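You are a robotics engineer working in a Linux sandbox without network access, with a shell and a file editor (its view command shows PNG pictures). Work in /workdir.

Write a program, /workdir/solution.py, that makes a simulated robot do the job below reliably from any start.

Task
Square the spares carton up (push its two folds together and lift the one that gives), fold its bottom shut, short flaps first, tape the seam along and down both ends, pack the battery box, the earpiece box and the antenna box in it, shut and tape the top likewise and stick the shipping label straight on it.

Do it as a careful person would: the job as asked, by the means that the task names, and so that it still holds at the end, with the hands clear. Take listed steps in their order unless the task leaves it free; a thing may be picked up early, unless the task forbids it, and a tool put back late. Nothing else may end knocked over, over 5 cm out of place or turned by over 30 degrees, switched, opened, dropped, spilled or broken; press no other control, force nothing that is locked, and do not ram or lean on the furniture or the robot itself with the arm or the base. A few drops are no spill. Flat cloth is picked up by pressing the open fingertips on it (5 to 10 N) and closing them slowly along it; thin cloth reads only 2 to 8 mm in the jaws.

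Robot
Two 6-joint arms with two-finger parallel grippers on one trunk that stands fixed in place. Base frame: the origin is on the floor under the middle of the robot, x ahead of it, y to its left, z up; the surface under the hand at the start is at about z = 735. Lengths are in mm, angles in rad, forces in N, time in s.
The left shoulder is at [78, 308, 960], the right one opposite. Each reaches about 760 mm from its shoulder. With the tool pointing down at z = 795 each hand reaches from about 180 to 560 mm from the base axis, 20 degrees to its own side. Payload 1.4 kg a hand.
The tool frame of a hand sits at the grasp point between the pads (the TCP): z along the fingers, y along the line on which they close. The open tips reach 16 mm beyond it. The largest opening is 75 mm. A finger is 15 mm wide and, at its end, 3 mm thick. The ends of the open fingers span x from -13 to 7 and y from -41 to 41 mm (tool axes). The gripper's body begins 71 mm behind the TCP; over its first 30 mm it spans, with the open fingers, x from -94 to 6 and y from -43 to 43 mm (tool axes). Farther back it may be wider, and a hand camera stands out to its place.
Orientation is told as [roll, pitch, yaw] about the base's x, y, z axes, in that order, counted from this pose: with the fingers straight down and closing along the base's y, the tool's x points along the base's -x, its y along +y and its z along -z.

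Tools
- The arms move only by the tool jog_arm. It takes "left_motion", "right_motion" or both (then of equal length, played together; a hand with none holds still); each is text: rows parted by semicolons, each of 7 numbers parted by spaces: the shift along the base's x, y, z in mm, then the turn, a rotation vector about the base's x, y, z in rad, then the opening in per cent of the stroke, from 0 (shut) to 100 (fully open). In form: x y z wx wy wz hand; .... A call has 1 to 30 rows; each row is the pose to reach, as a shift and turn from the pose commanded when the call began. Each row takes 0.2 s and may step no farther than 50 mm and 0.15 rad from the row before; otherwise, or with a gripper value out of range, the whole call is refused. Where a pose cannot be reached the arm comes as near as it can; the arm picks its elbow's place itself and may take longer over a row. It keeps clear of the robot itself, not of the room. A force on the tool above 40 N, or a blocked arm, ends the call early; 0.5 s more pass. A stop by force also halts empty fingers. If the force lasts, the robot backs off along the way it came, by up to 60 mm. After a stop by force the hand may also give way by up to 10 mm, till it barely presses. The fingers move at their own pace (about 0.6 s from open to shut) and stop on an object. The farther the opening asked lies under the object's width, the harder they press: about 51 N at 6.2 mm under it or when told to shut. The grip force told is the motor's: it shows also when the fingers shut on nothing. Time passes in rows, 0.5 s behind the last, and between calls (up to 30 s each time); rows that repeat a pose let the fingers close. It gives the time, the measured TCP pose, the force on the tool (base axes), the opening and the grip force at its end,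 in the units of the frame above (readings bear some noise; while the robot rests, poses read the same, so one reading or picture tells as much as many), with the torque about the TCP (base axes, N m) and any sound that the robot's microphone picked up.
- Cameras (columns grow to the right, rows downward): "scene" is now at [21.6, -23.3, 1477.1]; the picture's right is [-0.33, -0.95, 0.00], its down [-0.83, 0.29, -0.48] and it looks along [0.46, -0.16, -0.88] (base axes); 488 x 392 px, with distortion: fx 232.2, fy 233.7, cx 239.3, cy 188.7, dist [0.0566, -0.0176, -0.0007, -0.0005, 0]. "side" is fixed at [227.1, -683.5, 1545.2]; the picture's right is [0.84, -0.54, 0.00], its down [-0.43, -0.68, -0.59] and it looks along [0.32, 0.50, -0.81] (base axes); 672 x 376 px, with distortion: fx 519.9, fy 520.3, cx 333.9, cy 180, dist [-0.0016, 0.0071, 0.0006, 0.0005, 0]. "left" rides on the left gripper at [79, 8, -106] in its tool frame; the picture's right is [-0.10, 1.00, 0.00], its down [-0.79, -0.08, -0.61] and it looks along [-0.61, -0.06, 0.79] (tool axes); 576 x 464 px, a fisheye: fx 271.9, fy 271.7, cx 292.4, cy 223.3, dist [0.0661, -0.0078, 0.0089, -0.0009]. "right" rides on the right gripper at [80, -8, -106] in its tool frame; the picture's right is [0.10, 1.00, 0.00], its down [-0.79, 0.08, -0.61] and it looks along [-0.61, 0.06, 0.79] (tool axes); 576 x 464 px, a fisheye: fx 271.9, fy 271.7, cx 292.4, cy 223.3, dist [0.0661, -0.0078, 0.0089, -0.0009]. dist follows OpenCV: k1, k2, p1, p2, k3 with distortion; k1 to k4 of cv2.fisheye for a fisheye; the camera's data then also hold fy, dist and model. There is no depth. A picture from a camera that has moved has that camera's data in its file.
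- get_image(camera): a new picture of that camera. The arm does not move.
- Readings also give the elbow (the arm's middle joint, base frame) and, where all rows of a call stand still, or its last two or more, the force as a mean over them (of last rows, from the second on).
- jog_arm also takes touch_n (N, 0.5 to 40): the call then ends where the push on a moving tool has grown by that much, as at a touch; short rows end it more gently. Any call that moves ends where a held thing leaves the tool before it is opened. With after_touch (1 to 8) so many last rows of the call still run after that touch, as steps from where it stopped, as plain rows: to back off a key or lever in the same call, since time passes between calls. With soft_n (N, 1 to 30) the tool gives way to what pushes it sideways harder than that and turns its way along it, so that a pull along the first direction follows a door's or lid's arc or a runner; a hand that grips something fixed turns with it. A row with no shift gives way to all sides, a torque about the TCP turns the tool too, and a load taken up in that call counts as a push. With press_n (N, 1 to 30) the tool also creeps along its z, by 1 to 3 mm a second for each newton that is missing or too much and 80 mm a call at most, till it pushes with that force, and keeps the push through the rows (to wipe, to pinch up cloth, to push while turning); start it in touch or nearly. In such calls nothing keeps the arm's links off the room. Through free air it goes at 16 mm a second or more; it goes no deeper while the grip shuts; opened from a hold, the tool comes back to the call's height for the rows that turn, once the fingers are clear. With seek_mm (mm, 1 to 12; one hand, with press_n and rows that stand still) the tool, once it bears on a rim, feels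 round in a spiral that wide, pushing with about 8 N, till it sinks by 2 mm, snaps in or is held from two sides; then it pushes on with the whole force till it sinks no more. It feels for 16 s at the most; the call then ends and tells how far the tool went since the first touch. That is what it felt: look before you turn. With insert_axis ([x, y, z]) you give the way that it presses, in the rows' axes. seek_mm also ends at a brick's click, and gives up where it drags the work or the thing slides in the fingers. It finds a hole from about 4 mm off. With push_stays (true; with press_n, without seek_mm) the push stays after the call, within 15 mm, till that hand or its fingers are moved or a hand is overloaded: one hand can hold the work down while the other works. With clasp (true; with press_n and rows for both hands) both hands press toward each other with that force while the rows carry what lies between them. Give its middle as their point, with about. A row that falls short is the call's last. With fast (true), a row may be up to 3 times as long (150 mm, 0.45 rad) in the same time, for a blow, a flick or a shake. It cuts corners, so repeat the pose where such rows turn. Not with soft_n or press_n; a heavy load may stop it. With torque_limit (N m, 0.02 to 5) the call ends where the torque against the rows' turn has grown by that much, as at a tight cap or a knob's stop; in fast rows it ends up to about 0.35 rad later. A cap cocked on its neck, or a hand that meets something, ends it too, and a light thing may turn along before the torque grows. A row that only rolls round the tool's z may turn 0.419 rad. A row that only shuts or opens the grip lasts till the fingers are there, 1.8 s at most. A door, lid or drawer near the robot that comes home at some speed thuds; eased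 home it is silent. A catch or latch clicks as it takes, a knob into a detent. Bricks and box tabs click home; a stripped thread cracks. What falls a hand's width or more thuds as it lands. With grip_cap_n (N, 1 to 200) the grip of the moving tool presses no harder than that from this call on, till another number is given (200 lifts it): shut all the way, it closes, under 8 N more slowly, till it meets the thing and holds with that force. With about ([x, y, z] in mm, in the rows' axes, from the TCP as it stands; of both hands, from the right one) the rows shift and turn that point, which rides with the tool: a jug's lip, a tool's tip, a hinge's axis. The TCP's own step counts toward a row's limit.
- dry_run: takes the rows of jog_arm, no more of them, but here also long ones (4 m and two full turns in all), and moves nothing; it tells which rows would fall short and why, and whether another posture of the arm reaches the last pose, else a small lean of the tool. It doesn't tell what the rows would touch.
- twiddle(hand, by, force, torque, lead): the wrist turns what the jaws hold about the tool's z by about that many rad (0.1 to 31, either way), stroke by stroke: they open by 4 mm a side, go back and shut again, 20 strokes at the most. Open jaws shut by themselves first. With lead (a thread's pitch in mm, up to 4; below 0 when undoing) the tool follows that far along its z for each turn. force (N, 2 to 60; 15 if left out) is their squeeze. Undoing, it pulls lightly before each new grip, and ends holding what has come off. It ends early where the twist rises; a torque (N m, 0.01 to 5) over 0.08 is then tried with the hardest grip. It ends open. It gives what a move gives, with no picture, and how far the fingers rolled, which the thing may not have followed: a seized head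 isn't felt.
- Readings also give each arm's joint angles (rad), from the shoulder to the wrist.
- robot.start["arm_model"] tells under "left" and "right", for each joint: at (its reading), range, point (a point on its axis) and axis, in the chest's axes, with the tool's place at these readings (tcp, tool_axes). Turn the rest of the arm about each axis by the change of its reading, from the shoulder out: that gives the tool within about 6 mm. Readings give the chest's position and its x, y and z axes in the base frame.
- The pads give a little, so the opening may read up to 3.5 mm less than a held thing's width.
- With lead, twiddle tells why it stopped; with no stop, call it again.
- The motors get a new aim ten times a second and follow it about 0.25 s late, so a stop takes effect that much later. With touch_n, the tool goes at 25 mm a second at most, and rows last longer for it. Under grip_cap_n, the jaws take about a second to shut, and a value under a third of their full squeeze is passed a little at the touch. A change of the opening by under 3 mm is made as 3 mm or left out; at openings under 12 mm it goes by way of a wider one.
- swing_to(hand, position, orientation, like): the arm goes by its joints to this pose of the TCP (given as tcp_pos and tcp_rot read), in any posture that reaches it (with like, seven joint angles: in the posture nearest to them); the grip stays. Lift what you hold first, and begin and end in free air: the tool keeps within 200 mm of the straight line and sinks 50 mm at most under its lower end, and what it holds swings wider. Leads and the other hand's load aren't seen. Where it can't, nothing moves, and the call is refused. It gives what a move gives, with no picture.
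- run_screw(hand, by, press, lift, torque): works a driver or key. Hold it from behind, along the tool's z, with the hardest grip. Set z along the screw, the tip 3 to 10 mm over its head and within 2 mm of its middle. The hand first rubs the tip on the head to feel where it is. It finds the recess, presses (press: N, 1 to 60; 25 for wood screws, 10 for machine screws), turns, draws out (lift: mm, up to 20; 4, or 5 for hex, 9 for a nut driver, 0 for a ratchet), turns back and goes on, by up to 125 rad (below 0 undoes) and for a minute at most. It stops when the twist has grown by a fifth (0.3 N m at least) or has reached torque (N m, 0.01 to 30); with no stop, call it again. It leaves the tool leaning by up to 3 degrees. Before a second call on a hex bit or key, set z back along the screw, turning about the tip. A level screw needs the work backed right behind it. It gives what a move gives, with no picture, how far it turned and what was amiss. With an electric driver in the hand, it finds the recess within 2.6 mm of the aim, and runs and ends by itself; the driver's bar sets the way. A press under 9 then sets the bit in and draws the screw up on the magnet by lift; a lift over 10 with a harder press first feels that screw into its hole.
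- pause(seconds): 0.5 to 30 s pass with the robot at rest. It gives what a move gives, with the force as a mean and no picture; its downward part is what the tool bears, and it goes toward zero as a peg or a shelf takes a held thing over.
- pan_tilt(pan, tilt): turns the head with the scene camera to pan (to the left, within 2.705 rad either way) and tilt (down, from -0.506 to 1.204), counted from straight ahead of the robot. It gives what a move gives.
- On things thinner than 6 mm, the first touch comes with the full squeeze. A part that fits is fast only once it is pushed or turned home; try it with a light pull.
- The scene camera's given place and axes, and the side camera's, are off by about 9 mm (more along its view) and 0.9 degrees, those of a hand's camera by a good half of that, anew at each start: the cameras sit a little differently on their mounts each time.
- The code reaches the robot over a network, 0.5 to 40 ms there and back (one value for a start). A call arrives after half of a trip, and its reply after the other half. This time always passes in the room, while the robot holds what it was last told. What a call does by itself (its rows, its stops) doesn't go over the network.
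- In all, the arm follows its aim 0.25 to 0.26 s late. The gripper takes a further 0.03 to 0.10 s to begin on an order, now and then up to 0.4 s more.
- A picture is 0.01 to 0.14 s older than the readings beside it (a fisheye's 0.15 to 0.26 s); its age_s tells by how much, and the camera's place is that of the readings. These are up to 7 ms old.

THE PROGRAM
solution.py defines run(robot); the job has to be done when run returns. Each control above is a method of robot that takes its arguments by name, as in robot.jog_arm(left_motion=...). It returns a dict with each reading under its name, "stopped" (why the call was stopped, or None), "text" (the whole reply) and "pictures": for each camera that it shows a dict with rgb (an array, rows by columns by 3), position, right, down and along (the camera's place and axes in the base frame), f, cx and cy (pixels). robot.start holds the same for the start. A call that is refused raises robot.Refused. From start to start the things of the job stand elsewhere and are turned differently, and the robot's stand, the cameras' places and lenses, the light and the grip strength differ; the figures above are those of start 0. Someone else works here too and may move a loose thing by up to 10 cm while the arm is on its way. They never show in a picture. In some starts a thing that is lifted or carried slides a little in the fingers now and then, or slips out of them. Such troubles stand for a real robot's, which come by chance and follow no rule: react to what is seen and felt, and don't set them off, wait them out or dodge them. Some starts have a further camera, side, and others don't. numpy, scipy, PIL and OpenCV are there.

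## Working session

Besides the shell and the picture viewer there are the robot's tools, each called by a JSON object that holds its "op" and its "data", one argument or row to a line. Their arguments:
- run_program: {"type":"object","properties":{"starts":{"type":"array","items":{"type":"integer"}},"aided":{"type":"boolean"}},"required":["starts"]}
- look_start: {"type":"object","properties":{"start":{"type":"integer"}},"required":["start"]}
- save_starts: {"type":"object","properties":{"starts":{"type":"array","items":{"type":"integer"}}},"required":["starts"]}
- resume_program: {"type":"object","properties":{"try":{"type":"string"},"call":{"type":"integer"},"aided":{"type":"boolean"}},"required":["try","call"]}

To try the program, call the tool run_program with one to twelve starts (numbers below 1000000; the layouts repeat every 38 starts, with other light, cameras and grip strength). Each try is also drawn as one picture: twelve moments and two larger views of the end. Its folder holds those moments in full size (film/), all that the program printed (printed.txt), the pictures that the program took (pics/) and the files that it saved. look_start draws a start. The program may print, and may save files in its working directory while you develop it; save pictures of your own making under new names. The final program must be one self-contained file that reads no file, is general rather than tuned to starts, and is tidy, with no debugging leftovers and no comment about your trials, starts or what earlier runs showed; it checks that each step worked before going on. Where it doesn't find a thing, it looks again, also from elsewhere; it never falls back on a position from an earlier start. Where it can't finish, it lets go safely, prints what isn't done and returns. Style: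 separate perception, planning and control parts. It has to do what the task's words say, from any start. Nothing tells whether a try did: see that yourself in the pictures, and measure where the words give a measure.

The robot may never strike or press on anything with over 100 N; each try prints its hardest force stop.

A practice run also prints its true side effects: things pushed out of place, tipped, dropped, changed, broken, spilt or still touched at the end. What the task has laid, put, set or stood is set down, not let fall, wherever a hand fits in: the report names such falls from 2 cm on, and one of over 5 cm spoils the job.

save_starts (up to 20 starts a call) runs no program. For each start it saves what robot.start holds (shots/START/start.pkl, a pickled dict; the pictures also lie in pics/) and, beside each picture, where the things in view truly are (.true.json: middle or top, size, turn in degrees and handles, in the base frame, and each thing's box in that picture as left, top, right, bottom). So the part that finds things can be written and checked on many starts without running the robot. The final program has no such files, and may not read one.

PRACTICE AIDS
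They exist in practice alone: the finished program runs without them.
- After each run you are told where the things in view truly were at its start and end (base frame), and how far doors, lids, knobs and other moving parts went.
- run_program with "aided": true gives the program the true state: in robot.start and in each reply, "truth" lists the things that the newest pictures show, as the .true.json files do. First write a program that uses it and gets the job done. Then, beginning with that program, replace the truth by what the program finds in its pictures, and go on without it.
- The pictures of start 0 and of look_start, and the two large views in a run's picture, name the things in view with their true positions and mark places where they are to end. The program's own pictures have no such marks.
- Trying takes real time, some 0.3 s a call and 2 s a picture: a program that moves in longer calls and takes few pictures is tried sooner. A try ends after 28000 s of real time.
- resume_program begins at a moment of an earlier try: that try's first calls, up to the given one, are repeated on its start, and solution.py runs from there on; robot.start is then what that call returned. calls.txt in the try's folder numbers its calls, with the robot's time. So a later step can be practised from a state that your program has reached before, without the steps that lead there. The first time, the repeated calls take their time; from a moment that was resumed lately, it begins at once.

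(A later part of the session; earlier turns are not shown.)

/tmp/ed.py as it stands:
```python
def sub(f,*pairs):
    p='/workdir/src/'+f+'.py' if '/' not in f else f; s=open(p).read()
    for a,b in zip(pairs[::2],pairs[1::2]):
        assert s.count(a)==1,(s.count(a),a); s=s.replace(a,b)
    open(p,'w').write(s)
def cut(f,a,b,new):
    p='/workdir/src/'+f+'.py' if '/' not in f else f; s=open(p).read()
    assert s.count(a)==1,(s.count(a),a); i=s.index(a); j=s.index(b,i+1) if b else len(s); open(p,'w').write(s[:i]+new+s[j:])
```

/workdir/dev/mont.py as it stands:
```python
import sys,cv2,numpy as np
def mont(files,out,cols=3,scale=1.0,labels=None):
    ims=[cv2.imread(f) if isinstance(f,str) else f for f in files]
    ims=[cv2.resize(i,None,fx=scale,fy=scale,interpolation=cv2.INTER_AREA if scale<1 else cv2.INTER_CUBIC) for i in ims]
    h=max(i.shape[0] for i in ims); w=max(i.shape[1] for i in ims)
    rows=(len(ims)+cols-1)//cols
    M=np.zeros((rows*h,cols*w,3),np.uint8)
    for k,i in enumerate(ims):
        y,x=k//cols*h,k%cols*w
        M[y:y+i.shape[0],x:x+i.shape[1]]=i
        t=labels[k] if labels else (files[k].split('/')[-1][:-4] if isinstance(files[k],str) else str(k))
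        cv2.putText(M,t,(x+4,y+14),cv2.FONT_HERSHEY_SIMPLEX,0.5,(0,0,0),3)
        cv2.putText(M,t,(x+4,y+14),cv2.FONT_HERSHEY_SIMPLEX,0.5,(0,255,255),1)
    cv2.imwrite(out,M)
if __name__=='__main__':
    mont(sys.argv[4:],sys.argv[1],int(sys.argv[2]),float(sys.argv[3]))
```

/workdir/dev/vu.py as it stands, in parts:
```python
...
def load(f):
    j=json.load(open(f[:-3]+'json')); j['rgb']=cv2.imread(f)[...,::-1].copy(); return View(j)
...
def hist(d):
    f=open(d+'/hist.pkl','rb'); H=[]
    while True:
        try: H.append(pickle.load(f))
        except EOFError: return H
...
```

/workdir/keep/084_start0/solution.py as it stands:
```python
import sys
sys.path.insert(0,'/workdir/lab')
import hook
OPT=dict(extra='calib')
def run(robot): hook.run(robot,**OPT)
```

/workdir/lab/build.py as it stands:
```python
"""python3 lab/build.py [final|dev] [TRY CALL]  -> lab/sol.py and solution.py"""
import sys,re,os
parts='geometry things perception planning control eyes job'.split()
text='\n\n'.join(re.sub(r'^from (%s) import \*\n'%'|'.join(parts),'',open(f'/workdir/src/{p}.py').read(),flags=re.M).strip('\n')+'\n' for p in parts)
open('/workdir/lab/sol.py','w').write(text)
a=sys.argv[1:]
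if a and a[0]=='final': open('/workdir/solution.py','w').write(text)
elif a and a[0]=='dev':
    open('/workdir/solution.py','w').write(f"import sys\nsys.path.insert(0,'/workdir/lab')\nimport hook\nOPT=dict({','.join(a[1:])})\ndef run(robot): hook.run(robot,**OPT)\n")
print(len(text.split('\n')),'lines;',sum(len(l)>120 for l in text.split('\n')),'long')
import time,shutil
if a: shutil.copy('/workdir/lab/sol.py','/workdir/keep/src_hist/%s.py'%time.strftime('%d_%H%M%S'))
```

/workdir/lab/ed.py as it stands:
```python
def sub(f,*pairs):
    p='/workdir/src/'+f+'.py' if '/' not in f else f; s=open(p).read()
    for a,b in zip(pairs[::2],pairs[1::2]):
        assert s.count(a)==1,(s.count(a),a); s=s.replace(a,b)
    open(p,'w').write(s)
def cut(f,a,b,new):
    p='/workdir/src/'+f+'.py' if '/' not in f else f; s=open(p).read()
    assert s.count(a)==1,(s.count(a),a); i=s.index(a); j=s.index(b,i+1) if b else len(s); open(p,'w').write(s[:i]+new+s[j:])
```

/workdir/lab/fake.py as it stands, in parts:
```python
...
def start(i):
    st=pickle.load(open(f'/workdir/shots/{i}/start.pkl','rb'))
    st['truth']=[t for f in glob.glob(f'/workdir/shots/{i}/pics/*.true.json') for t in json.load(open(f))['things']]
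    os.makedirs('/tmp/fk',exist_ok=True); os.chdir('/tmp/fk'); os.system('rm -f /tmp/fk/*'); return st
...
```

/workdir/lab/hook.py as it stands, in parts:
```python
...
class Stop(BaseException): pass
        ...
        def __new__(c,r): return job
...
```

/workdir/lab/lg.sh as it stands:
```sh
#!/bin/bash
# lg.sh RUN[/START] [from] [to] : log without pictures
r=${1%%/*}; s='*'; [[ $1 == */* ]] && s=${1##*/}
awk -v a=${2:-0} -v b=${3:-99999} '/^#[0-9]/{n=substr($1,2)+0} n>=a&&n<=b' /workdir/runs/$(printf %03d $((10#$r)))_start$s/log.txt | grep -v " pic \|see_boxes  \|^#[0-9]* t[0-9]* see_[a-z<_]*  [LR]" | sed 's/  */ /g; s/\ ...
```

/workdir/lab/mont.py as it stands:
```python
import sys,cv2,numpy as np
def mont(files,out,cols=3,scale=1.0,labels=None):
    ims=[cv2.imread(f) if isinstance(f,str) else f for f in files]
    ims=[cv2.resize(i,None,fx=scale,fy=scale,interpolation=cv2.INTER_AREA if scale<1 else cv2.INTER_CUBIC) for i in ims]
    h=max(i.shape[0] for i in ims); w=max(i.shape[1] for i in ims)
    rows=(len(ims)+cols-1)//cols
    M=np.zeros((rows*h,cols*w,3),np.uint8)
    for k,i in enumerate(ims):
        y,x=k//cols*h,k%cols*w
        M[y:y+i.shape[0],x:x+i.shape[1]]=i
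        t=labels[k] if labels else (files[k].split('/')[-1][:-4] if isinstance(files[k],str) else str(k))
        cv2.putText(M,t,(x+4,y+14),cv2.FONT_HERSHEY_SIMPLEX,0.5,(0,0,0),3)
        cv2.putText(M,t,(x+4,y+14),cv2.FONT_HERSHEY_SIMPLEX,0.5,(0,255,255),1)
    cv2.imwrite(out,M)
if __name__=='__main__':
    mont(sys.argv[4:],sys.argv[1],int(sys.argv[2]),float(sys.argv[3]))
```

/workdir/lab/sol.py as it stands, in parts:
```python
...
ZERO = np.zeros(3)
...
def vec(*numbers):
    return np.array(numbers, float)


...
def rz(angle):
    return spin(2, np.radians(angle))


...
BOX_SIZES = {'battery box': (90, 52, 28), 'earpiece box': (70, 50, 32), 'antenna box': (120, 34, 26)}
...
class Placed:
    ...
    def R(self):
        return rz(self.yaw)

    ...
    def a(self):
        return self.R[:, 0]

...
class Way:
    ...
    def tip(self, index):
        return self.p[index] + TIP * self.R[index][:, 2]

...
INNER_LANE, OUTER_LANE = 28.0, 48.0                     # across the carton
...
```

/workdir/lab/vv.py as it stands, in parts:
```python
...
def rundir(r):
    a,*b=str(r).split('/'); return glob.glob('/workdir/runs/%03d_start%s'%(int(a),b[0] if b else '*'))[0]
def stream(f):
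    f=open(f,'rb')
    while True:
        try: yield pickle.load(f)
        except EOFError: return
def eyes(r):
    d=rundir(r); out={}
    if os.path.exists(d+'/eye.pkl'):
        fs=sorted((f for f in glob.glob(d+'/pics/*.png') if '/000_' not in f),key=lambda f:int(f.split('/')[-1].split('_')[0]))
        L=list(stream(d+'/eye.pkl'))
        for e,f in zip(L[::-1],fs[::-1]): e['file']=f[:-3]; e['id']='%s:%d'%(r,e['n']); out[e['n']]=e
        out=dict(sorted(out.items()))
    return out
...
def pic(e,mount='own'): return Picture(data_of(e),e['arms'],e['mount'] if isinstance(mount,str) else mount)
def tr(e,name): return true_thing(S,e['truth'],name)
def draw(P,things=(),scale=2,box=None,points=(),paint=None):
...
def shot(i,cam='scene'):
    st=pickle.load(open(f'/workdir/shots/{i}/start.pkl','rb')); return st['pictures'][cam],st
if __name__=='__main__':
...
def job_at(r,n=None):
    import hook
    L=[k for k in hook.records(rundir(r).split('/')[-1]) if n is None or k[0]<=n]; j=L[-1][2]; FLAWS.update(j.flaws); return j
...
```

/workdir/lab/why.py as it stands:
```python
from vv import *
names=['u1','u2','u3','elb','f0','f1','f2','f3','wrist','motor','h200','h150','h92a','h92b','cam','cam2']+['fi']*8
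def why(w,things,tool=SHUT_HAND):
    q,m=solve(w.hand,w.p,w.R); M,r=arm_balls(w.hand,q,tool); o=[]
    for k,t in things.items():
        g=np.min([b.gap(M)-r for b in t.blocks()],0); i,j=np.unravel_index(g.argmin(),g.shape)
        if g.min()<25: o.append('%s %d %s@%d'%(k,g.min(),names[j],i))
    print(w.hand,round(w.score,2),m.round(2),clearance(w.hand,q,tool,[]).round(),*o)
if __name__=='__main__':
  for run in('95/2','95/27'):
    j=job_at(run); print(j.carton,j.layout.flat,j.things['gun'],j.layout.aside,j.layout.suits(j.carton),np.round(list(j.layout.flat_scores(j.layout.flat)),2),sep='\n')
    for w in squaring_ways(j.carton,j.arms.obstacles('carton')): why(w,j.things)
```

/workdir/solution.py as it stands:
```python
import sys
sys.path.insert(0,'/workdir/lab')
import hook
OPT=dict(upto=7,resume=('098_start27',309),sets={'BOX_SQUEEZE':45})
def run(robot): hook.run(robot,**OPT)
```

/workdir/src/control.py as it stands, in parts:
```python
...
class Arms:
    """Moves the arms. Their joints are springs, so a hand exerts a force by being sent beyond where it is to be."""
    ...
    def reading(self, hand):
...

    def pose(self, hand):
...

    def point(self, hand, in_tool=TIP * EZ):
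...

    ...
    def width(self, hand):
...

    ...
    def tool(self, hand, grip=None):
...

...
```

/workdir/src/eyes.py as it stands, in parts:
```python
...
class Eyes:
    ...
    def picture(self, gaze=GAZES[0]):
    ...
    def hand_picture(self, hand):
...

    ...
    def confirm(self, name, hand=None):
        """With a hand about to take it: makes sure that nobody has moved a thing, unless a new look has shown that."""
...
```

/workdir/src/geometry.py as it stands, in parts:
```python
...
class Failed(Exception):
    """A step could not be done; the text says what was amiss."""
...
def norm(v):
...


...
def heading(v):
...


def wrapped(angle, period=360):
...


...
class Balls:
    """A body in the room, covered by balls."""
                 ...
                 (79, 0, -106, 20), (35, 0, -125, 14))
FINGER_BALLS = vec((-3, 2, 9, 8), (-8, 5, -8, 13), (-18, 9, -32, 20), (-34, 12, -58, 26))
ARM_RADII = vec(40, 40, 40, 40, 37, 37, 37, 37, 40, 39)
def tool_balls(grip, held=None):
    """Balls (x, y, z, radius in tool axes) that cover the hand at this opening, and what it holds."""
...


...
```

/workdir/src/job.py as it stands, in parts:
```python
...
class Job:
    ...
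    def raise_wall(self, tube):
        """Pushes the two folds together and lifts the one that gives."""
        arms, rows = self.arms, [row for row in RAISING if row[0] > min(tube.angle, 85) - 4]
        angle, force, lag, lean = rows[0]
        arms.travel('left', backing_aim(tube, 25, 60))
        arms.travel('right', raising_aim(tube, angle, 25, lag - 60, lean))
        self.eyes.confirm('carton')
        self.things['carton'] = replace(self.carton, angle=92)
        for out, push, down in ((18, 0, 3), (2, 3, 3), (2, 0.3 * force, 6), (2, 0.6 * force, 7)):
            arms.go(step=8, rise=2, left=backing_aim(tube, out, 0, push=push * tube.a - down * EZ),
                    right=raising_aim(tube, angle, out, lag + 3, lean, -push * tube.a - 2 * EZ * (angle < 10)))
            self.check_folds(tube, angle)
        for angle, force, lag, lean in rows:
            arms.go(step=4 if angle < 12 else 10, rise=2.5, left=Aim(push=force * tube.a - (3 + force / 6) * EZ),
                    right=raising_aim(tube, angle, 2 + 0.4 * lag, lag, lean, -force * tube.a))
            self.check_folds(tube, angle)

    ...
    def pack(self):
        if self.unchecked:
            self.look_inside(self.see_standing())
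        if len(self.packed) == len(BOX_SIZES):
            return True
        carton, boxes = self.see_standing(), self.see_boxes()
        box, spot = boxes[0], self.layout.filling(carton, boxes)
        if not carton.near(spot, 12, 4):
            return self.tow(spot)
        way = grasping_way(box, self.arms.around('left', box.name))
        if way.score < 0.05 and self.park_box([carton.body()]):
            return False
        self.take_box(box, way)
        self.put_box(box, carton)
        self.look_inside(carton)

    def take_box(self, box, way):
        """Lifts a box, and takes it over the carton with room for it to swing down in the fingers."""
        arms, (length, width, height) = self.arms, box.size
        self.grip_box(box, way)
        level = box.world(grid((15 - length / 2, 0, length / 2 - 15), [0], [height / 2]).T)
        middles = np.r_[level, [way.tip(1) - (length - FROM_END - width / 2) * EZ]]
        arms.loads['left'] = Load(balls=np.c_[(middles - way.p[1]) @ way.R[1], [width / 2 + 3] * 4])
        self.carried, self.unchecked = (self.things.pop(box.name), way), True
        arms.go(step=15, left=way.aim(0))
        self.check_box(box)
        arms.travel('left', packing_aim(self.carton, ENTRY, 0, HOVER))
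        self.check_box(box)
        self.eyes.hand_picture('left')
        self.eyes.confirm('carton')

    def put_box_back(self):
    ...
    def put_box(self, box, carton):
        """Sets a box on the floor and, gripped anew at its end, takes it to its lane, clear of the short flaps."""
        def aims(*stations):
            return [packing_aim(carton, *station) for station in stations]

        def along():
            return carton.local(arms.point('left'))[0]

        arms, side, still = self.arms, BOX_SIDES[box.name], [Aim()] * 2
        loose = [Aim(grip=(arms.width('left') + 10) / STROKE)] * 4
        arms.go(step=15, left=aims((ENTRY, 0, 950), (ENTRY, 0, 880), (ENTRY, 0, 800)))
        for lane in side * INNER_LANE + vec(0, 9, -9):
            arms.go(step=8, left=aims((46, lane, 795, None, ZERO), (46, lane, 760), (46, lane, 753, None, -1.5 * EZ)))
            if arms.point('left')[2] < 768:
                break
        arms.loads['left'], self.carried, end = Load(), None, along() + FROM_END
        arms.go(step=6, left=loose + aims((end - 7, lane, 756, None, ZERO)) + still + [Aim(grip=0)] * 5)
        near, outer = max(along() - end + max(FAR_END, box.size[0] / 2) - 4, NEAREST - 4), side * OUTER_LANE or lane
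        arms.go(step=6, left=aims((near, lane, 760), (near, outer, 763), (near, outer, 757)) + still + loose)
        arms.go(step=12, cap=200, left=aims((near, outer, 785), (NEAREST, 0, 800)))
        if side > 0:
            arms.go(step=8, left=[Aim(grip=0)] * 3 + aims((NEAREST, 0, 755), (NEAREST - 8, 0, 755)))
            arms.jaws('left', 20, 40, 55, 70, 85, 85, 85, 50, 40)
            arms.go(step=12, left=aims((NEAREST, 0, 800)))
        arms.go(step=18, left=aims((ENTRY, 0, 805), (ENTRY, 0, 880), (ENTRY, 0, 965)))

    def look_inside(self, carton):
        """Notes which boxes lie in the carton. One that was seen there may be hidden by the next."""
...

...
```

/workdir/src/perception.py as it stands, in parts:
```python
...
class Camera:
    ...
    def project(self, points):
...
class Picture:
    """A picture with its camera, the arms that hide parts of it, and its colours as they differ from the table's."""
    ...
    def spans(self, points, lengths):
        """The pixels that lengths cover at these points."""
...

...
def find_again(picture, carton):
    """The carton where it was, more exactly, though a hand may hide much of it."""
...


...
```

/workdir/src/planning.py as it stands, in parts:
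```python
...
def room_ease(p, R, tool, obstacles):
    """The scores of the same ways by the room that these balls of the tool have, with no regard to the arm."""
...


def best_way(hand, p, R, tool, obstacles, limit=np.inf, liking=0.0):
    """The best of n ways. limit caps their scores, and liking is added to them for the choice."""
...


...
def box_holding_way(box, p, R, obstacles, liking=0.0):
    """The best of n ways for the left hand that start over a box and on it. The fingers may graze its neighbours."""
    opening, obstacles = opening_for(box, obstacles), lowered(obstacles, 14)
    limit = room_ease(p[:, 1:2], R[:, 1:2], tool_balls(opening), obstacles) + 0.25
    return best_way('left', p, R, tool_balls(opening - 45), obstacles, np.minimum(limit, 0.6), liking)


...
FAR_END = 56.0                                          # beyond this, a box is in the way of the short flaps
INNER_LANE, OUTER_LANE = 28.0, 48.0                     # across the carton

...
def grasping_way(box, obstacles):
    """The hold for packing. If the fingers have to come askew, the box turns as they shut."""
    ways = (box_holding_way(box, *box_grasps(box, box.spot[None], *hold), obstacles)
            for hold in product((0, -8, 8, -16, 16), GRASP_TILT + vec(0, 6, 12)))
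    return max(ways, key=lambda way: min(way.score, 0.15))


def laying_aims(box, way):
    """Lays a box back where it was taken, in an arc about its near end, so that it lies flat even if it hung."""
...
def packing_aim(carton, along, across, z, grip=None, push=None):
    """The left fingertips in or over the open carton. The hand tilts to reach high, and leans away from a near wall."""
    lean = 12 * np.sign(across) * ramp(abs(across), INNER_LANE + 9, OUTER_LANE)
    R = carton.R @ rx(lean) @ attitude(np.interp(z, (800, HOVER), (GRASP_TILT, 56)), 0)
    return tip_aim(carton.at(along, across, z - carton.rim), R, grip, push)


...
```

```bash
cd /workdir; export OMP_NUM_THREADS=1 PYTHONPATH=$PYTHONPATH:lab:tmp; sed -n 28,41p lab/vv.py | cut -c1-190; cat > lab/gr.py <<'E'
"""gr.py RUN[/START]..: every box grasp: hand attitude and tip in the true box's axes (hover, down, shut)"""
from vv import *
def gr(d):
    A=Arms.__new__(Arms); job_at(d); T={}; o=None
    for n,f,kw,st,who in stream(rundir(d)+'/hist.pkl'):
        T.update({x['name']:x for x in st.get('truth') or []})
        if not who.startswith('grip_box') or f!='jog_arm': continue
        A.state=st; tip=A.point('left'); R=A.pose('left')[1]
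        if tip[2]>835: continue
        k=min(BOX_SIZES,key=lambda k:norm((tip-T[k]['centre'])[:2])); t=T[k]; yaw=t['yaw']+180*(abs(wrapped(heading(R[:,1])-90-t['yaw']))>90)
        l=(tip-t['centre'])@rz(yaw); Rl=rz(-yaw)@R
        if tip[2]>785: print('\n%s #%d %s %s tilt%d ask%d lean%d w%d:'%(d,n,who[9:12],k[:3],np.degrees(np.arcsin(Rl[0,2])),heading(Rl[:,1])-90,np.degrees(np.arcsin(Rl[2,1])),A.width('left')),end='')
        print(' (%d %d %d)'%(*l[:2],tip[2]-735),end='')
        if 'grip_cap_n' in kw: print(' w%d'%A.width('left'),end='')
for r in sys.argv[1:]:
    for d in ([r] if '/' in r else [r+'/'+x.split('start')[1] for x in sorted(glob.glob('/workdir/runs/%03d_start*'%int(r)))]): gr(d)
E
python3 lab/gr.py 99/27 98; echo; grep FLAW runs/098_start27/log.txt
```

```text
def draw(P,things=(),scale=2,box=None,points=(),paint=None):
    im=P.rgb.astype(np.uint8)[...,::-1] if paint is None else np.dstack([(255*np.clip(paint,0,1)).astype(np.uint8)]*3)
    im=cv2.resize(im,None,fx=scale,fy=scale,interpolation=cv2.INTER_CUBIC)
    dot=lambda p,c,r=4:cv2.circle(im,tuple((((p+.5)*scale-.5)*4).round().astype(int).tolist()),r,c,-1,cv2.LINE_AA,2)
    for t in things:
        if t is None or isinstance(t,str): continue
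        F=t.faces(); (f,c,s),ac,ol=P.edges(F,7.); px=P.camera.project(F[f,c]*(1-s)+F[f,(c+1)%4]*s)
        for p,o in zip(px,ol): dot(p,(0,255,0) if o else (255,255,0))
    for p in points: dot(P.camera.project(np.array(p)),(255,0,255),6)
    if box is not None:
        if len(box)==2:
            c=P.camera.project(np.array(box[0])); r=box[1]; box=(c[0]-r,c[1]-r,c[0]+r,c[1]+r)
        x0,y0,x1,y1=[int(max(v,0)*scale) for v in box]; im=im[y0:y1,x0:x1]
    return im

99/27 #314 tak bat tilt32 ask-2 lean0 w74: (16 1 80) (21 60 23) (16 54 12) w0
99/27 #326 tak bat tilt37 ask15 lean0 w65: (11 0 85) (13 2 26) (14 -2 24) w0
99/27 #338 tak bat tilt31 ask15 lean0 w74: (13 0 83) (15 3 25) (8 -2 18) w51
99/27 #358 tak ear tilt32 ask0 lean0 w74: (4 0 80) (9 -4 30) (10 25 27) w0
99/27 #371 sli ear tilt9 ask-3 lean-9 w61: (14 -2 65) (17 -3 28) (20 6 24) w0
99/27 #384 sli ear tilt2 ask12 lean-10 w61: (-17 2 64)
99/27 #386 sli ear tilt1 ask12 lean-12 w61: (-15 0 57) (-13 -3 23) w0
98/1 #82 sli bat tilt0 ask0 lean0 w75: (18 -11 64) (54 -42 15) (53 -41 12) w0
98/1 #94 sli ear tilt29 ask0 lean0 w74: (0 1 65) (0 4 15) (0 2 12) w49
98/1 #315 tak bat tilt32 ask0 lean0 w74: (30 2 84) (29 0 13) (30 4 12) w51
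98/1 #332 tak ear tilt32 ask0 lean0 w75: (15 0 82) (17 1 13) (18 2 12) w49
98/1 #351 tak ant tilt33 ask0 lean0 w60: (44 3 82) (46 2 12) (45 3 11) w33
98/10 #82 sli ear tilt19 ask0 lean0 w75: (4 -2 63) (4 -3 16) (4 2 13) w49
98/10 #93 sli ant tilt0 ask0 lean0 w60: (2 0 61) (2 0 14) (0 1 12) w32
98/10 #104 sli bat tilt0 ask0 lean0 w74: (6 0 64) (5 0 16) (3 1 13) w51
98/10 #322 tak bat tilt33 ask1 lean0 w75: (34 4 83) (34 2 12) (33 3 11) w52
98/10 #339 tak ear tilt32 ask0 lean0 w74: (24 0 83) (26 0 12) (27 5 12) w49
98/10 #358 tak ant tilt33 ask0 lean0 w60: (45 1 85) (47 0 13) (47 1 12) w33
98/11 #82 sli ear tilt29 ask0 lean0 w75: (-12 1 63) (-10 0 15) (-11 -2 13) w49
98/11 #93 sli ant tilt10 ask0 lean0 w59: (-1 3 63) (-1 4 15) (0 5 13) w32
98/11 #104 sli bat tilt9 ask0 lean0 w74: (4 0 64) (4 -1 17) (3 0 14) w52
98/11 #335 tak bat tilt32 ask0 lean0 w74: (32 -2 82) (31 -3 11) (33 -3 10) w52
98/11 #364 tak ear tilt32 ask0 lean0 w74: (24 1 82) (27 0 15) (25 -1 11) w49
98/11 #394 tak ant tilt33 ask0 lean0 w59: (43 3 83) (46 5 14) (44 4 11) w32
98/18 #91 sli ant tilt10 ask0 lean0 w60: (1 2 64) (1 3 15) (0 0 13) w32
98/18 #102 sli ant tilt10 ask0 lean0 w59: (0 0 64) (2 0 16) (1 -1 13) w32
98/18 #113 sli bat tilt29 ask0 lean0 w74: (0 0 63) (2 0 16) (2 0 14) w51
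98/18 #124 sli ear tilt48 ask12 lean0 w74: (2 1 65) (2 3 16) (3 -5 12) w49
98/18 #135 sli ear tilt39 ask1 lean10 w74: (0 0 62) (3 0 15) (2 1 13) w51
98/2 #82 sli ant tilt49 ask0 lean-10 w60: (0 6 65) (-1 4 17) (0 4 14) w34
98/2 #110 sli bat tilt9 ask1 lean0 w74: (-1 0 64) (-1 0 16) (-2 3 13) w51
98/2 #171 sli bat tilt19 ask0 lean0 w74: (-2 -1 64) (0 -1 14) (0 3 13) w51
98/2 #425 tak bat tilt32 ask0 lean0 w74: (25 4 81) (25 2 14) (25 4 13) w51
98/2 #459 tak ear tilt33 ask0 lean0 w74: (17 0 81)
98/2 #486 tak ear tilt33 ask0 lean0 w74: (19 -1 81) (20 0 11) (21 -1 10) w0
98/2 #513 tak ear tilt32 ask0 lean0 w74: (21 0 81)
98/2 #540 tak ear tilt32 ask0 lean0 w74: (18 0 82) (20 -1 14) (20 -1 12) w0
98/2 #567 tak ear tilt33 ask0 lean0 w74: (20 0 81)
98/2 #594 tak ear tilt32 ask0 lean0 w74: (21 -2 82) (23 0 12) (22 -1 10) w0
98/2 #621 tak ear tilt32 ask0 lean0 w74: (19 -1 81)
98/2 #648 tak ear tilt33 ask0 lean0 w74: (20 0 81) (21 0 11) (21 -1 10) w0
98/2 #675 tak ear tilt32 ask0 lean0 w74: (20 0 82)
98/2 #702 tak ear tilt33 ask0 lean0 w74: (19 0 81) (21 0 13) (21 -1 11) w0
98/2 #729 tak ear tilt33 ask0 lean0 w74: (20 -1 81)
98/2 #756 tak ear tilt33 ask0 lean0 w74: (20 0 82) (20 -2 12) (21 -2 11) w0
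98/2 #783 tak ear tilt32 ask0 lean0 w74: (21 -1 82)
98/2 #810 tak ear tilt33 ask0 lean0 w74: (18 -1 81) (20 -1 13) (20 -2 11) w0
98/2 #837 tak ear tilt33 ask0 lean0 w74: (21 -2 81)
98/2 #864 tak ear tilt32 ask0 lean0 w74: (21 -1 82) (21 -2 11) (22 -3 10) w0
98/2 #891 tak ear tilt32 ask0 lean0 w74: (19 -1 81)
98/2 #918 tak ear tilt32 ask0 lean0 w74: (22 -1 83) (23 -3 12) (23 -4 12) w0
98/2 #945 tak ear tilt32 ask0 lean0 w74: (22 -2 83)
98/27 #82 sli bat tilt9 ask-1 lean0 w74: (2 0 63) (1 0 16) (1 1 12) w51
98/27 #93 sli ear tilt30 ask0 lean0 w74: (2 2 66) (2 2 14) (1 3 14) w49
98/27 #314 tak bat tilt32 ask-1 lean0 w74: (31 0 80) (38 60 23) (32 51 12) w0
98/27 #337 tak bat tilt31 ask-17 lean0 w74: (30 0 83) (30 0 13) (31 0 10) w59
98/27 #354 tak ear tilt32 ask-1 lean0 w74: (21 0 84) (21 -3 18) (21 1 14) w49
98/27 #375 tak ant tilt33 ask0 lean0 w59: (49 -1 83) (46 0 12) (46 1 12) w33
98/3 #104 sli ant tilt10 ask0 lean0 w60: (4 -1 64) (5 -2 15) (4 1 13) w32
98/3 #115 sli bat tilt49 ask0 lean0 w74: (-21 -1 66) (-18 -3 15) (-17 0 14) w52
98/3 #142 sli ant tilt0 ask7 lean0 w59: (-9 4 61) (-58 -8 14) (-59 1 11) w33
98/3 #163 sli ant tilt0 ask0 lean0 w60: (-3 -1 65) (-2 -2 14) (-1 -2 13) w33
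98/4 #82 sli ear tilt10 ask0 lean0 w75: (0 0 62) (0 0 14) (-1 1 12) w49
98/4 #318 tak bat tilt32 ask-1 lean0 w75: (28 -1 81) (28 30 26) (28 8 26) w28
98/4 #331 tak bat tilt32 ask0 lean0 w75: (28 0 81) (29 1 11) (29 -4 10) w52
98/4 #348 tak ear tilt33 ask0 lean0 w74: (19 1 82) (19 1 11) (19 1 11) w49
98/4 #367 tak ant tilt33 ask0 lean0 w60: (44 1 83) (44 0 12) (44 4 11) w33
98/4 #405 tak ant tilt45 ask3 lean0 w59: (59 16 81)
98/4 #426 tak ant tilt45 ask0 lean0 w59: (57 19 81)
98/4 #501 tak ant tilt45 ask0 lean0 w59: (57 17 81)
98/8 #82 sli bat tilt0 ask0 lean0 w75: (-2 17 64) (-1 56 18) (-1 56 13) w0
98/8 #94 sli bat tilt0 ask0 lean0 w74: (0 0 63) (0 -3 16) (0 0 13) w51
98/8 #105 sli ear tilt29 ask1 lean0 w74: (-18 0 64) (-18 0 14) (-17 0 12) w49
98/8 #324 tak bat tilt33 ask0 lean0 w75: (32 0 82) (31 0 12) (31 0 11) w51
98/8 #341 tak ear tilt32 ask2 lean0 w74: (20 1 82) (22 2 14) (21 0 11) w49
98/8 #360 tak ant tilt33 ask0 lean0 w60: (45 -2 83) (44 -2 13) (44 2 12) w32
98/9 #82 sli ant tilt0 ask0 lean0 w60: (16 -10 61) (57 -24 18) (57 -10 18) w0
98/9 #94 sli ear tilt19 ask0 lean-10 w74: (-1 0 62) (-1 0 14) (-1 0 13) w50
98/9 #328 tak bat tilt32 ask0 lean0 w74: (29 1 81) (30 0 12) (30 -2 11) w52
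98/9 #345 tak ear tilt32 ask0 lean0 w74: (20 0 82) (18 0 14) (19 0 12) w49
98/9 #364 tak ant tilt33 ask0 lean0 w60: (46 1 83) (47 0 12) (47 2 11) w33
   FLAW left 10 [ 0.6  0.9  0.7 -1.7  2.2 -0.3] [-0.3  6.2  1.2] [-0.4 -3.9 -4.2]
   FLAW right 10 [-0.2 -0.9  1.1  2.1  0.9 -0.5] [12.7  3.2 -3.7] [-0.1 -2.7  7.2]
```

```bash
cd /workdir; export OMP_NUM_THREADS=1 PYTHONPATH=$PYTHONPATH:lab:tmp; python3 - <<'E'
from vv import *
E=[e for e in eyes('99/27') if e['cam']=='left']; print([(e['n'],e['who']) for e in E])
ims=[]
for e in E:
    if e['n'] in(339,344,359):
        P=pic(e); ims.append(draw(P,[tr(e,k) for k in BOX_SIZES] if e['n']!=344 else [],1,(60,30,520,440)))
cv2.imwrite('v/a.png',np.hstack(ims))
E
W=200 lab/lg.sh 99/27 358 361
```

```text
#358 t644 grip_box L[516 165 838] F[-3 2 1] w74.6 | 409 -123 -61.0 U sk-2.3 LRFB 1 0 ? 2
#360 t646 grip_box L[524 164 788] F[-4 1 7] w74.2 
#361 t650 grip_box L[527 167 785] F[-2 0 5] 
!! Trouble: the earpiece box is not between the fingers.Traceback (most recent call last):
  File "<stdin>", line 2, in <module>
TypeError: 'int' object is not subscriptable
```

View /workdir/v/a.png

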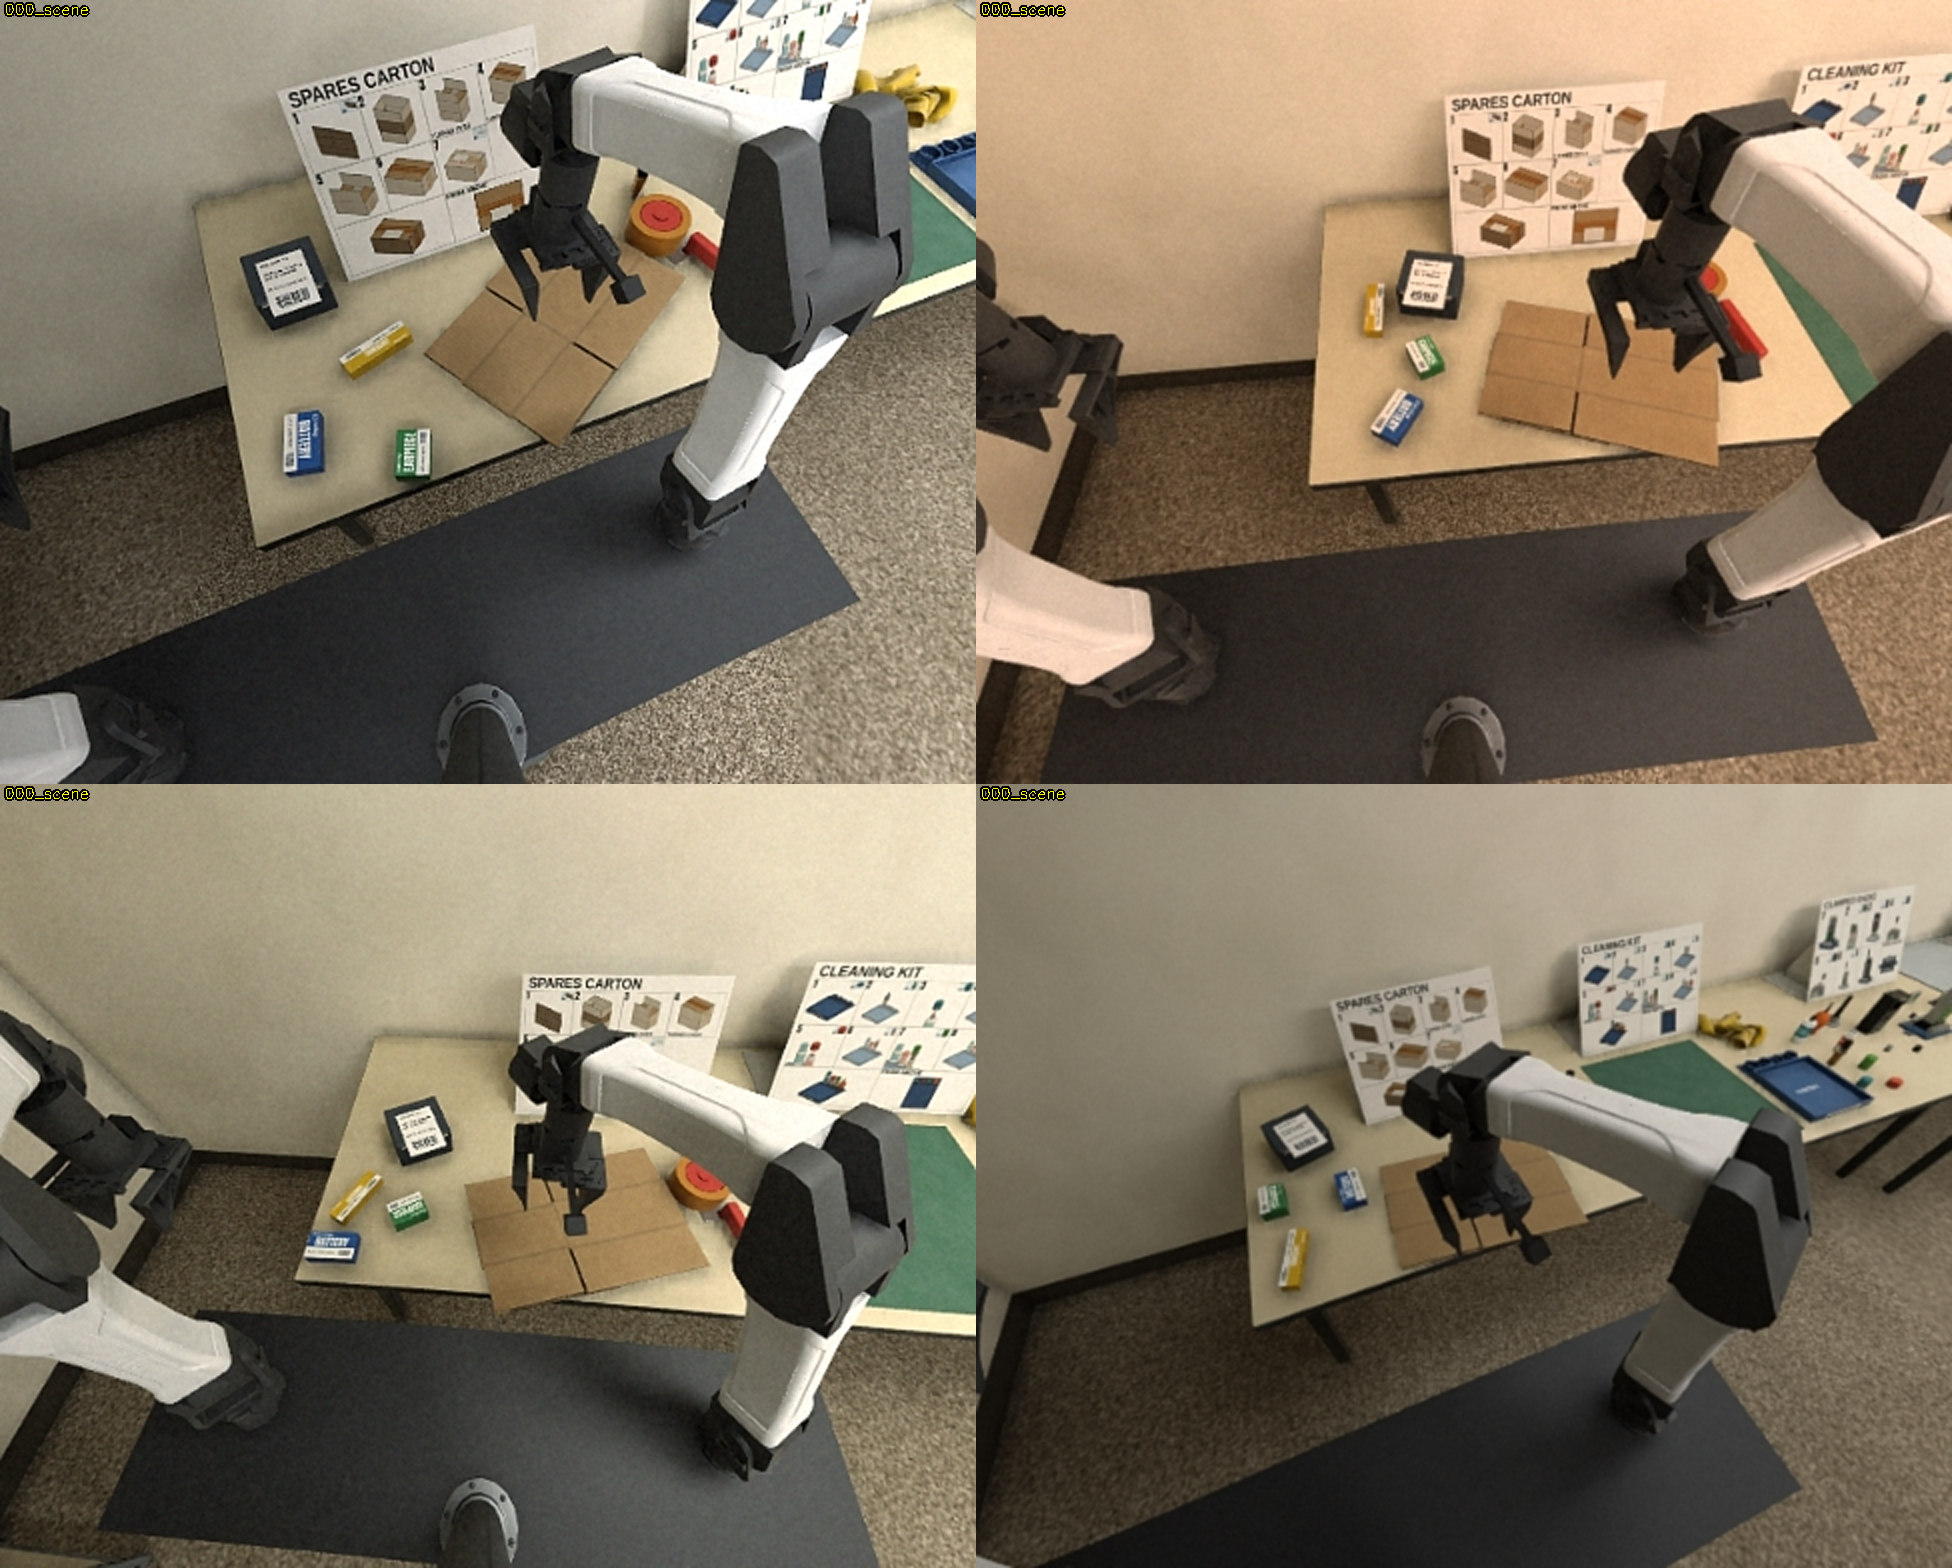

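```bash
cd /workdir; export OMP_NUM_THREADS=1 PYTHONPATH=$PYTHONPATH:lab:tmp; rm v/a.png; python3 - <<'E'
from vv import *
E=eyes('99/27')
ims=[]
for n in(339,344,359):
    e=E[n]; P=pic(e); ims.append(draw(P,[tr(e,k) for k in BOX_SIZES] if n!=344 else [],1,(90,60,490,400)))
cv2.imwrite('v/a.png',np.hstack(ims))
E
```

```text
(no output)
```

View /workdir/v/a.png

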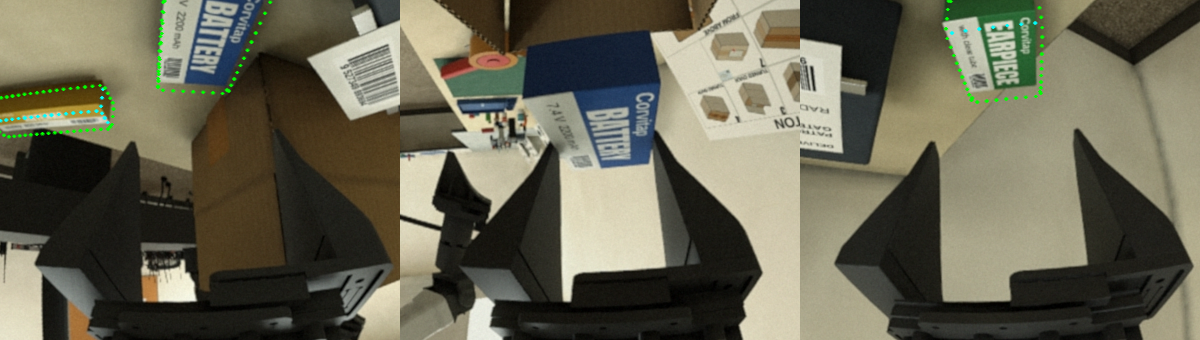

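```bash
cd /workdir; export OMP_NUM_THREADS=1 PYTHONPATH=$PYTHONPATH:lab:tmp; cat lab/touch.py | cut -c1-210; python3 lab/touch.py 99/27 left 328 340 360 373 386; python3 lab/touch.py 98/27 left 356; W=200 lab/lg.sh 99/27 326 329;  W=200 lab/lg.sh 99/27 338 341; W=200 lab/lg.sh 99/27 371 374
```

```text
"""touch.py RUN/START hand n..: gaps between the arm (as measured) and the true things"""
from why import *
def touch(r,h,ns):
    j=job_at(r,max(ns)); A=j.arms; T={}
    for n,f,kw,st,who in stream(rundir(r)+'/hist.pkl'):
        now={x['name']:x for x in st.get('truth') or []}; T.update(now)
        K=true_carton(S,now) if now else None
        if isinstance(K,Carton): j.things['carton']=replace(K,skew=0,**{f:getattr(j.carton,f,0) for f in SIDES if getattr(K,f)==-99})
        if isinstance(K,Tube): j.things['carton']=K
        if n in ns:
            A.state=st; p,R=A.pose(h); j.things.update({k:true_thing(S,T,k) for k in BOX_SIZES if k in T}); print(r,n,end=' ')
            why(Way(h,0,p[None],R[None]),j.things,A.tool(h))
if __name__=='__main__': touch(sys.argv[1],sys.argv[2],[int(x) for x in sys.argv[3:]])
99/27 328 left 0 [0.1] [203.] feeder 5 fi@0 carton 22 fi@0 earpiece box 18 cam@0 battery box 0 fi@0
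99/27 340 left 0 [0.2] [197.] table 24 fi@0 feeder 2 fi@0 carton 24 h92a@0 battery box 1 fi@0
99/27 360 left 0 [1.] [201.] feeder 0 fi@0 earpiece box 2 fi@0
99/27 373 left 0 [0.5] [214.] table 22 fi@0 feeder 8 fi@0 earpiece box -3 fi@0
99/27 386 left 0 [0.4] [215.] feeder -2 fi@0 earpiece box 18 fi@0
98/27 356 left 0 [1.] [204.] table 17 fi@0 feeder 7 fi@0 earpiece box 3 fi@0
#326 t584 grip_box L[432 89 839] F[-4 2 0] w65.3 | 426 -108 -65.0 U sk-2.3 LRFB 1 ? 1 1
#328 t586 grip_box L[433 85 780] F[-4 2 7] w65.0 | 422 -119 -64.0 U sk-2.3 LRFB 1 ? 1 2
#329 t590 grip_box L[431 86 778] F[2 1 5] 
!! Trouble: the battery box is not between the fingers.
#338 t602 grip_box L[431 85 839] F[-6 2 1] w74.6 | 422 -121 -64.0 U sk-2.3 LRFB 1 ? 1 2
#340 t604 grip_box L[434 80 781] F[-6 3 5] w74.2 | 418 -131 -63.0 U sk-2.3 LRFB 1 ? ? 2
#341 t607 grip_box L[434 82 774] F[-2 0 3] w51.2 | 418 -132 -63.0 U sk-2.3 LRFB 1 ? ? 2
#371 t662 grip_box L[544 152 824] F[2 0 1] w61.4 | 409 -123 -61.0 U sk-2.3 LRFB 1 0 ? 2
#373 t663 grip_box L[550 153 787] F[-7 1 6] w61.4 
#374 t668 grip_box L[552 156 782] F[-3 1 2] 
!! Trouble: the earpiece box is not between the fingers.
```

```bash
cd /workdir; export OMP_NUM_THREADS=1 PYTHONPATH=$PYTHONPATH:lab:tmp; python3 - <<'E'
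from vv import *
st=pickle.load(open('shots/0/start.pkl','rb')); A=Arms.__new__(Arms); A.state=st; p,R=A.reading('right'); ims=[]
B=tool_balls(100)
for cam,r,sc in(('side',75,3),('scene',56,4)):
    P=Picture(st['pictures'][cam],Balls(ZERO[None],1.)); c=p+R@vec(-25,0,-55); im=draw(P,scale=sc)
    for b in B[2:]:
        m=p+R@b[:3]; cv2.circle(im,((P.camera.project(m)+.5)*sc).astype(int).tolist(),int(P.spans(m,b[3])*sc),(0,255,0),1)
    x,y=(P.camera.project(c)*sc).astype(int); ims.append(cv2.resize(im[y-r*sc:y+r*sc,x-r*sc:x+r*sc],(450,450)))
cv2.imwrite('v/a.png',(255*(np.hstack(ims)/255)**.55).astype(np.uint8))
E
```

```text
(no output)
```

View /workdir/v/a.png

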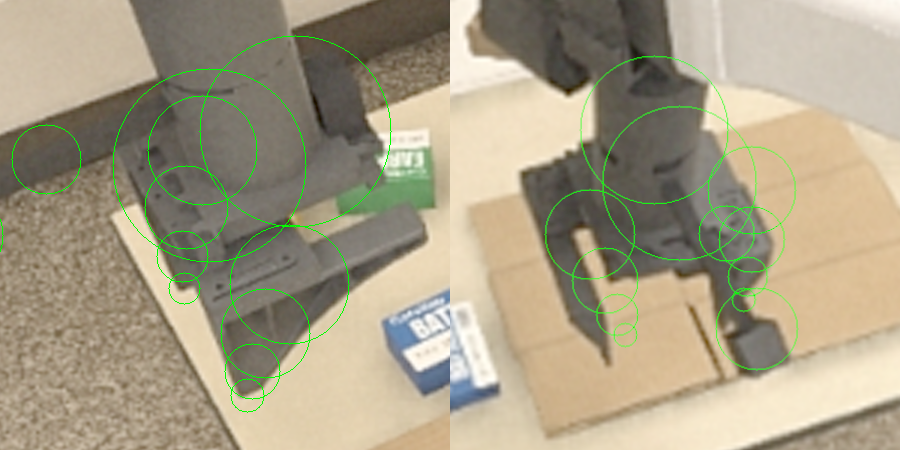

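```bash
cd /workdir; export OMP_NUM_THREADS=1 PYTHONPATH=$PYTHONPATH:lab:tmp; cat > tmp/e.py <<'E'
from ed import *
sub('geometry',"FINGER_BALLS = vec((-3, 2, 9, 8), (-8, 5, -8, 13), (-18, 9, -32, 20), (-34, 12, -58, 26))",
"FINGER_BALLS = vec((-3, 2, 9, 8), (-8, 5, -8, 13), (-18, 9, -32, 20), (-34, 12, -58, 26), (-7, 17, -62, 16),\n                   (-78, 10, -63, 17))")
sub('planning','INNER_LANE, OUTER_LANE = 28.0, 48.0','INNER_LANE, OUTER_LANE = 22.0, 45.0','lean = 12 * np.sign','lean = 16 * np.sign',
'''    limit = room_ease(p[:, 1:2], R[:, 1:2], tool_balls(opening), obstacles) + 0.25
    return best_way('left', p, R, tool_balls(opening - 45), obstacles, np.minimum(limit, 0.6), liking)''',
'''    tool = tool_balls(opening)
    tool[tool[:, 2] > -40, 3] -= 7
    limit = room_ease(p[:, :2], R[:, :2], tool, obstacles)
    return best_way('left', p, R, tool_balls(opening - 45), obstacles, np.minimum(limit, 0.6), liking)''',
'The fingers may graze its neighbours.','The tips may graze its neighbours.',
'min(way.score, 0.15))\n\n\ndef laying','min(way.score, 0.2))\n\n\ndef laying')
sub('job','(near, outer, 763), (near, outer, 757))','(near, outer, 766), (near, outer, 760))')
sub('/workdir/lab/why.py',"['fi']*8","['fi']*12")
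E
python3 tmp/e.py; python3 lab/build.py; grep -n "radii\[1[12]\|len(radii)\|11:" src/*.py | cut -c1-150; python3 - <<'E'
from vv import *
E=eyes('99/27'); e=E[345]; P=pic(e); K=e['things']['carton']; print(K.spot, find_again(P,K).spot, tr(e,'carton').spot)
E
cat lab/laycache.py | cut -c1-160; cat lab/laytest.py | cut -c1-220
```

```text
2877 lines; 17 long
src/planning.py:58:    gaps.append((norm(middles[..., :3, None, :] - middles[..., None, 11:, :]) - 40 - radii[11:]).min((-1, -2)))
src/planning.py:424:    radii = radii + np.r_[[25] * 9, [18] * 3, [8] * (len(radii) - 12)]
[ 423.7 -118.5  -63.2] [ 419.7 -130.7  -62.1] [ 417.5 -131.5  -63. ]
from lays import *
import pickle,multiprocessing as mp
def one(i):
    l=L[i]; return S.Layout(l['table'],l['leaflet'].blocks()+l['feeder'].blocks(),l['gun'],l['flat'])
L=get()
if __name__=='__main__': pickle.dump(mp.Pool(2).map(one,range(38)),open('/workdir/tmp/lay.pkl','wb'))
else: Y=pickle.load(open('/workdir/tmp/lay.pkl','rb'))
import sys,time; sys.path.insert(0,'/workdir/lab')
from lays import *
L=get(); ch=S.choose; got=[]
def choose(c,f):
    b=ch(c,f); v=list(f(b)); got.append('%s%d:%.2f'%(f.__name__[:4],np.argmin(v),min(v)) if min(v)<0.35 else ''); return b
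S.choose=choose
for i in [int(a) for a in sys.argv[1:]] or range(38):
  l=L[i]; t=time.time(); got.clear(); Y=S.Layout(l['table'],l['leaflet'].blocks()+l['feeder'].blocks(),l['gun'],l['flat'])
  print(i,'%.0fs'%(time.time()-t),'%d %d'%(l['table'].x,l['table'].y),'2spots' if Y.aside!=Y.ready else '',*filter(None,got),flush=True)
```

```bash
cd /workdir; export OMP_NUM_THREADS=1 PYTHONPATH=$PYTHONPATH:lab:tmp; cat > tmp/e.py <<'E'
from ed import *
sub('job',"""        self.eyes.hand_picture('left')
        self.eyes.confirm('carton')
""","""        self.eyes.confirm('carton')
        self.things['carton'] = find_again(self.eyes.picture(), self.carton) or self.carton
""","""        self.put_box(box, carton)
        self.look_inside(carton)""","""        self.put_box(box, self.carton)
        self.look_inside(self.carton)""",
"""                break
        arms.loads['left'], self.carried""","""                break
        if arms.point('left')[2] > 792:
            raise Failed(f'the {box.name} does not come down flat')
        arms.loads['left'], self.carried""")
E
python3 tmp/e.py; python3 lab/build.py dev upto=7 "resume=('098_start27',309)"; (python3 lab/laytest.py $(seq 0 2 37) > tmp/l0.txt 2>&1 &); (python3 lab/laytest.py $(seq 1 2 37) > tmp/l1.txt 2>&1 &)
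```

```text
2879 lines; 17 long
```

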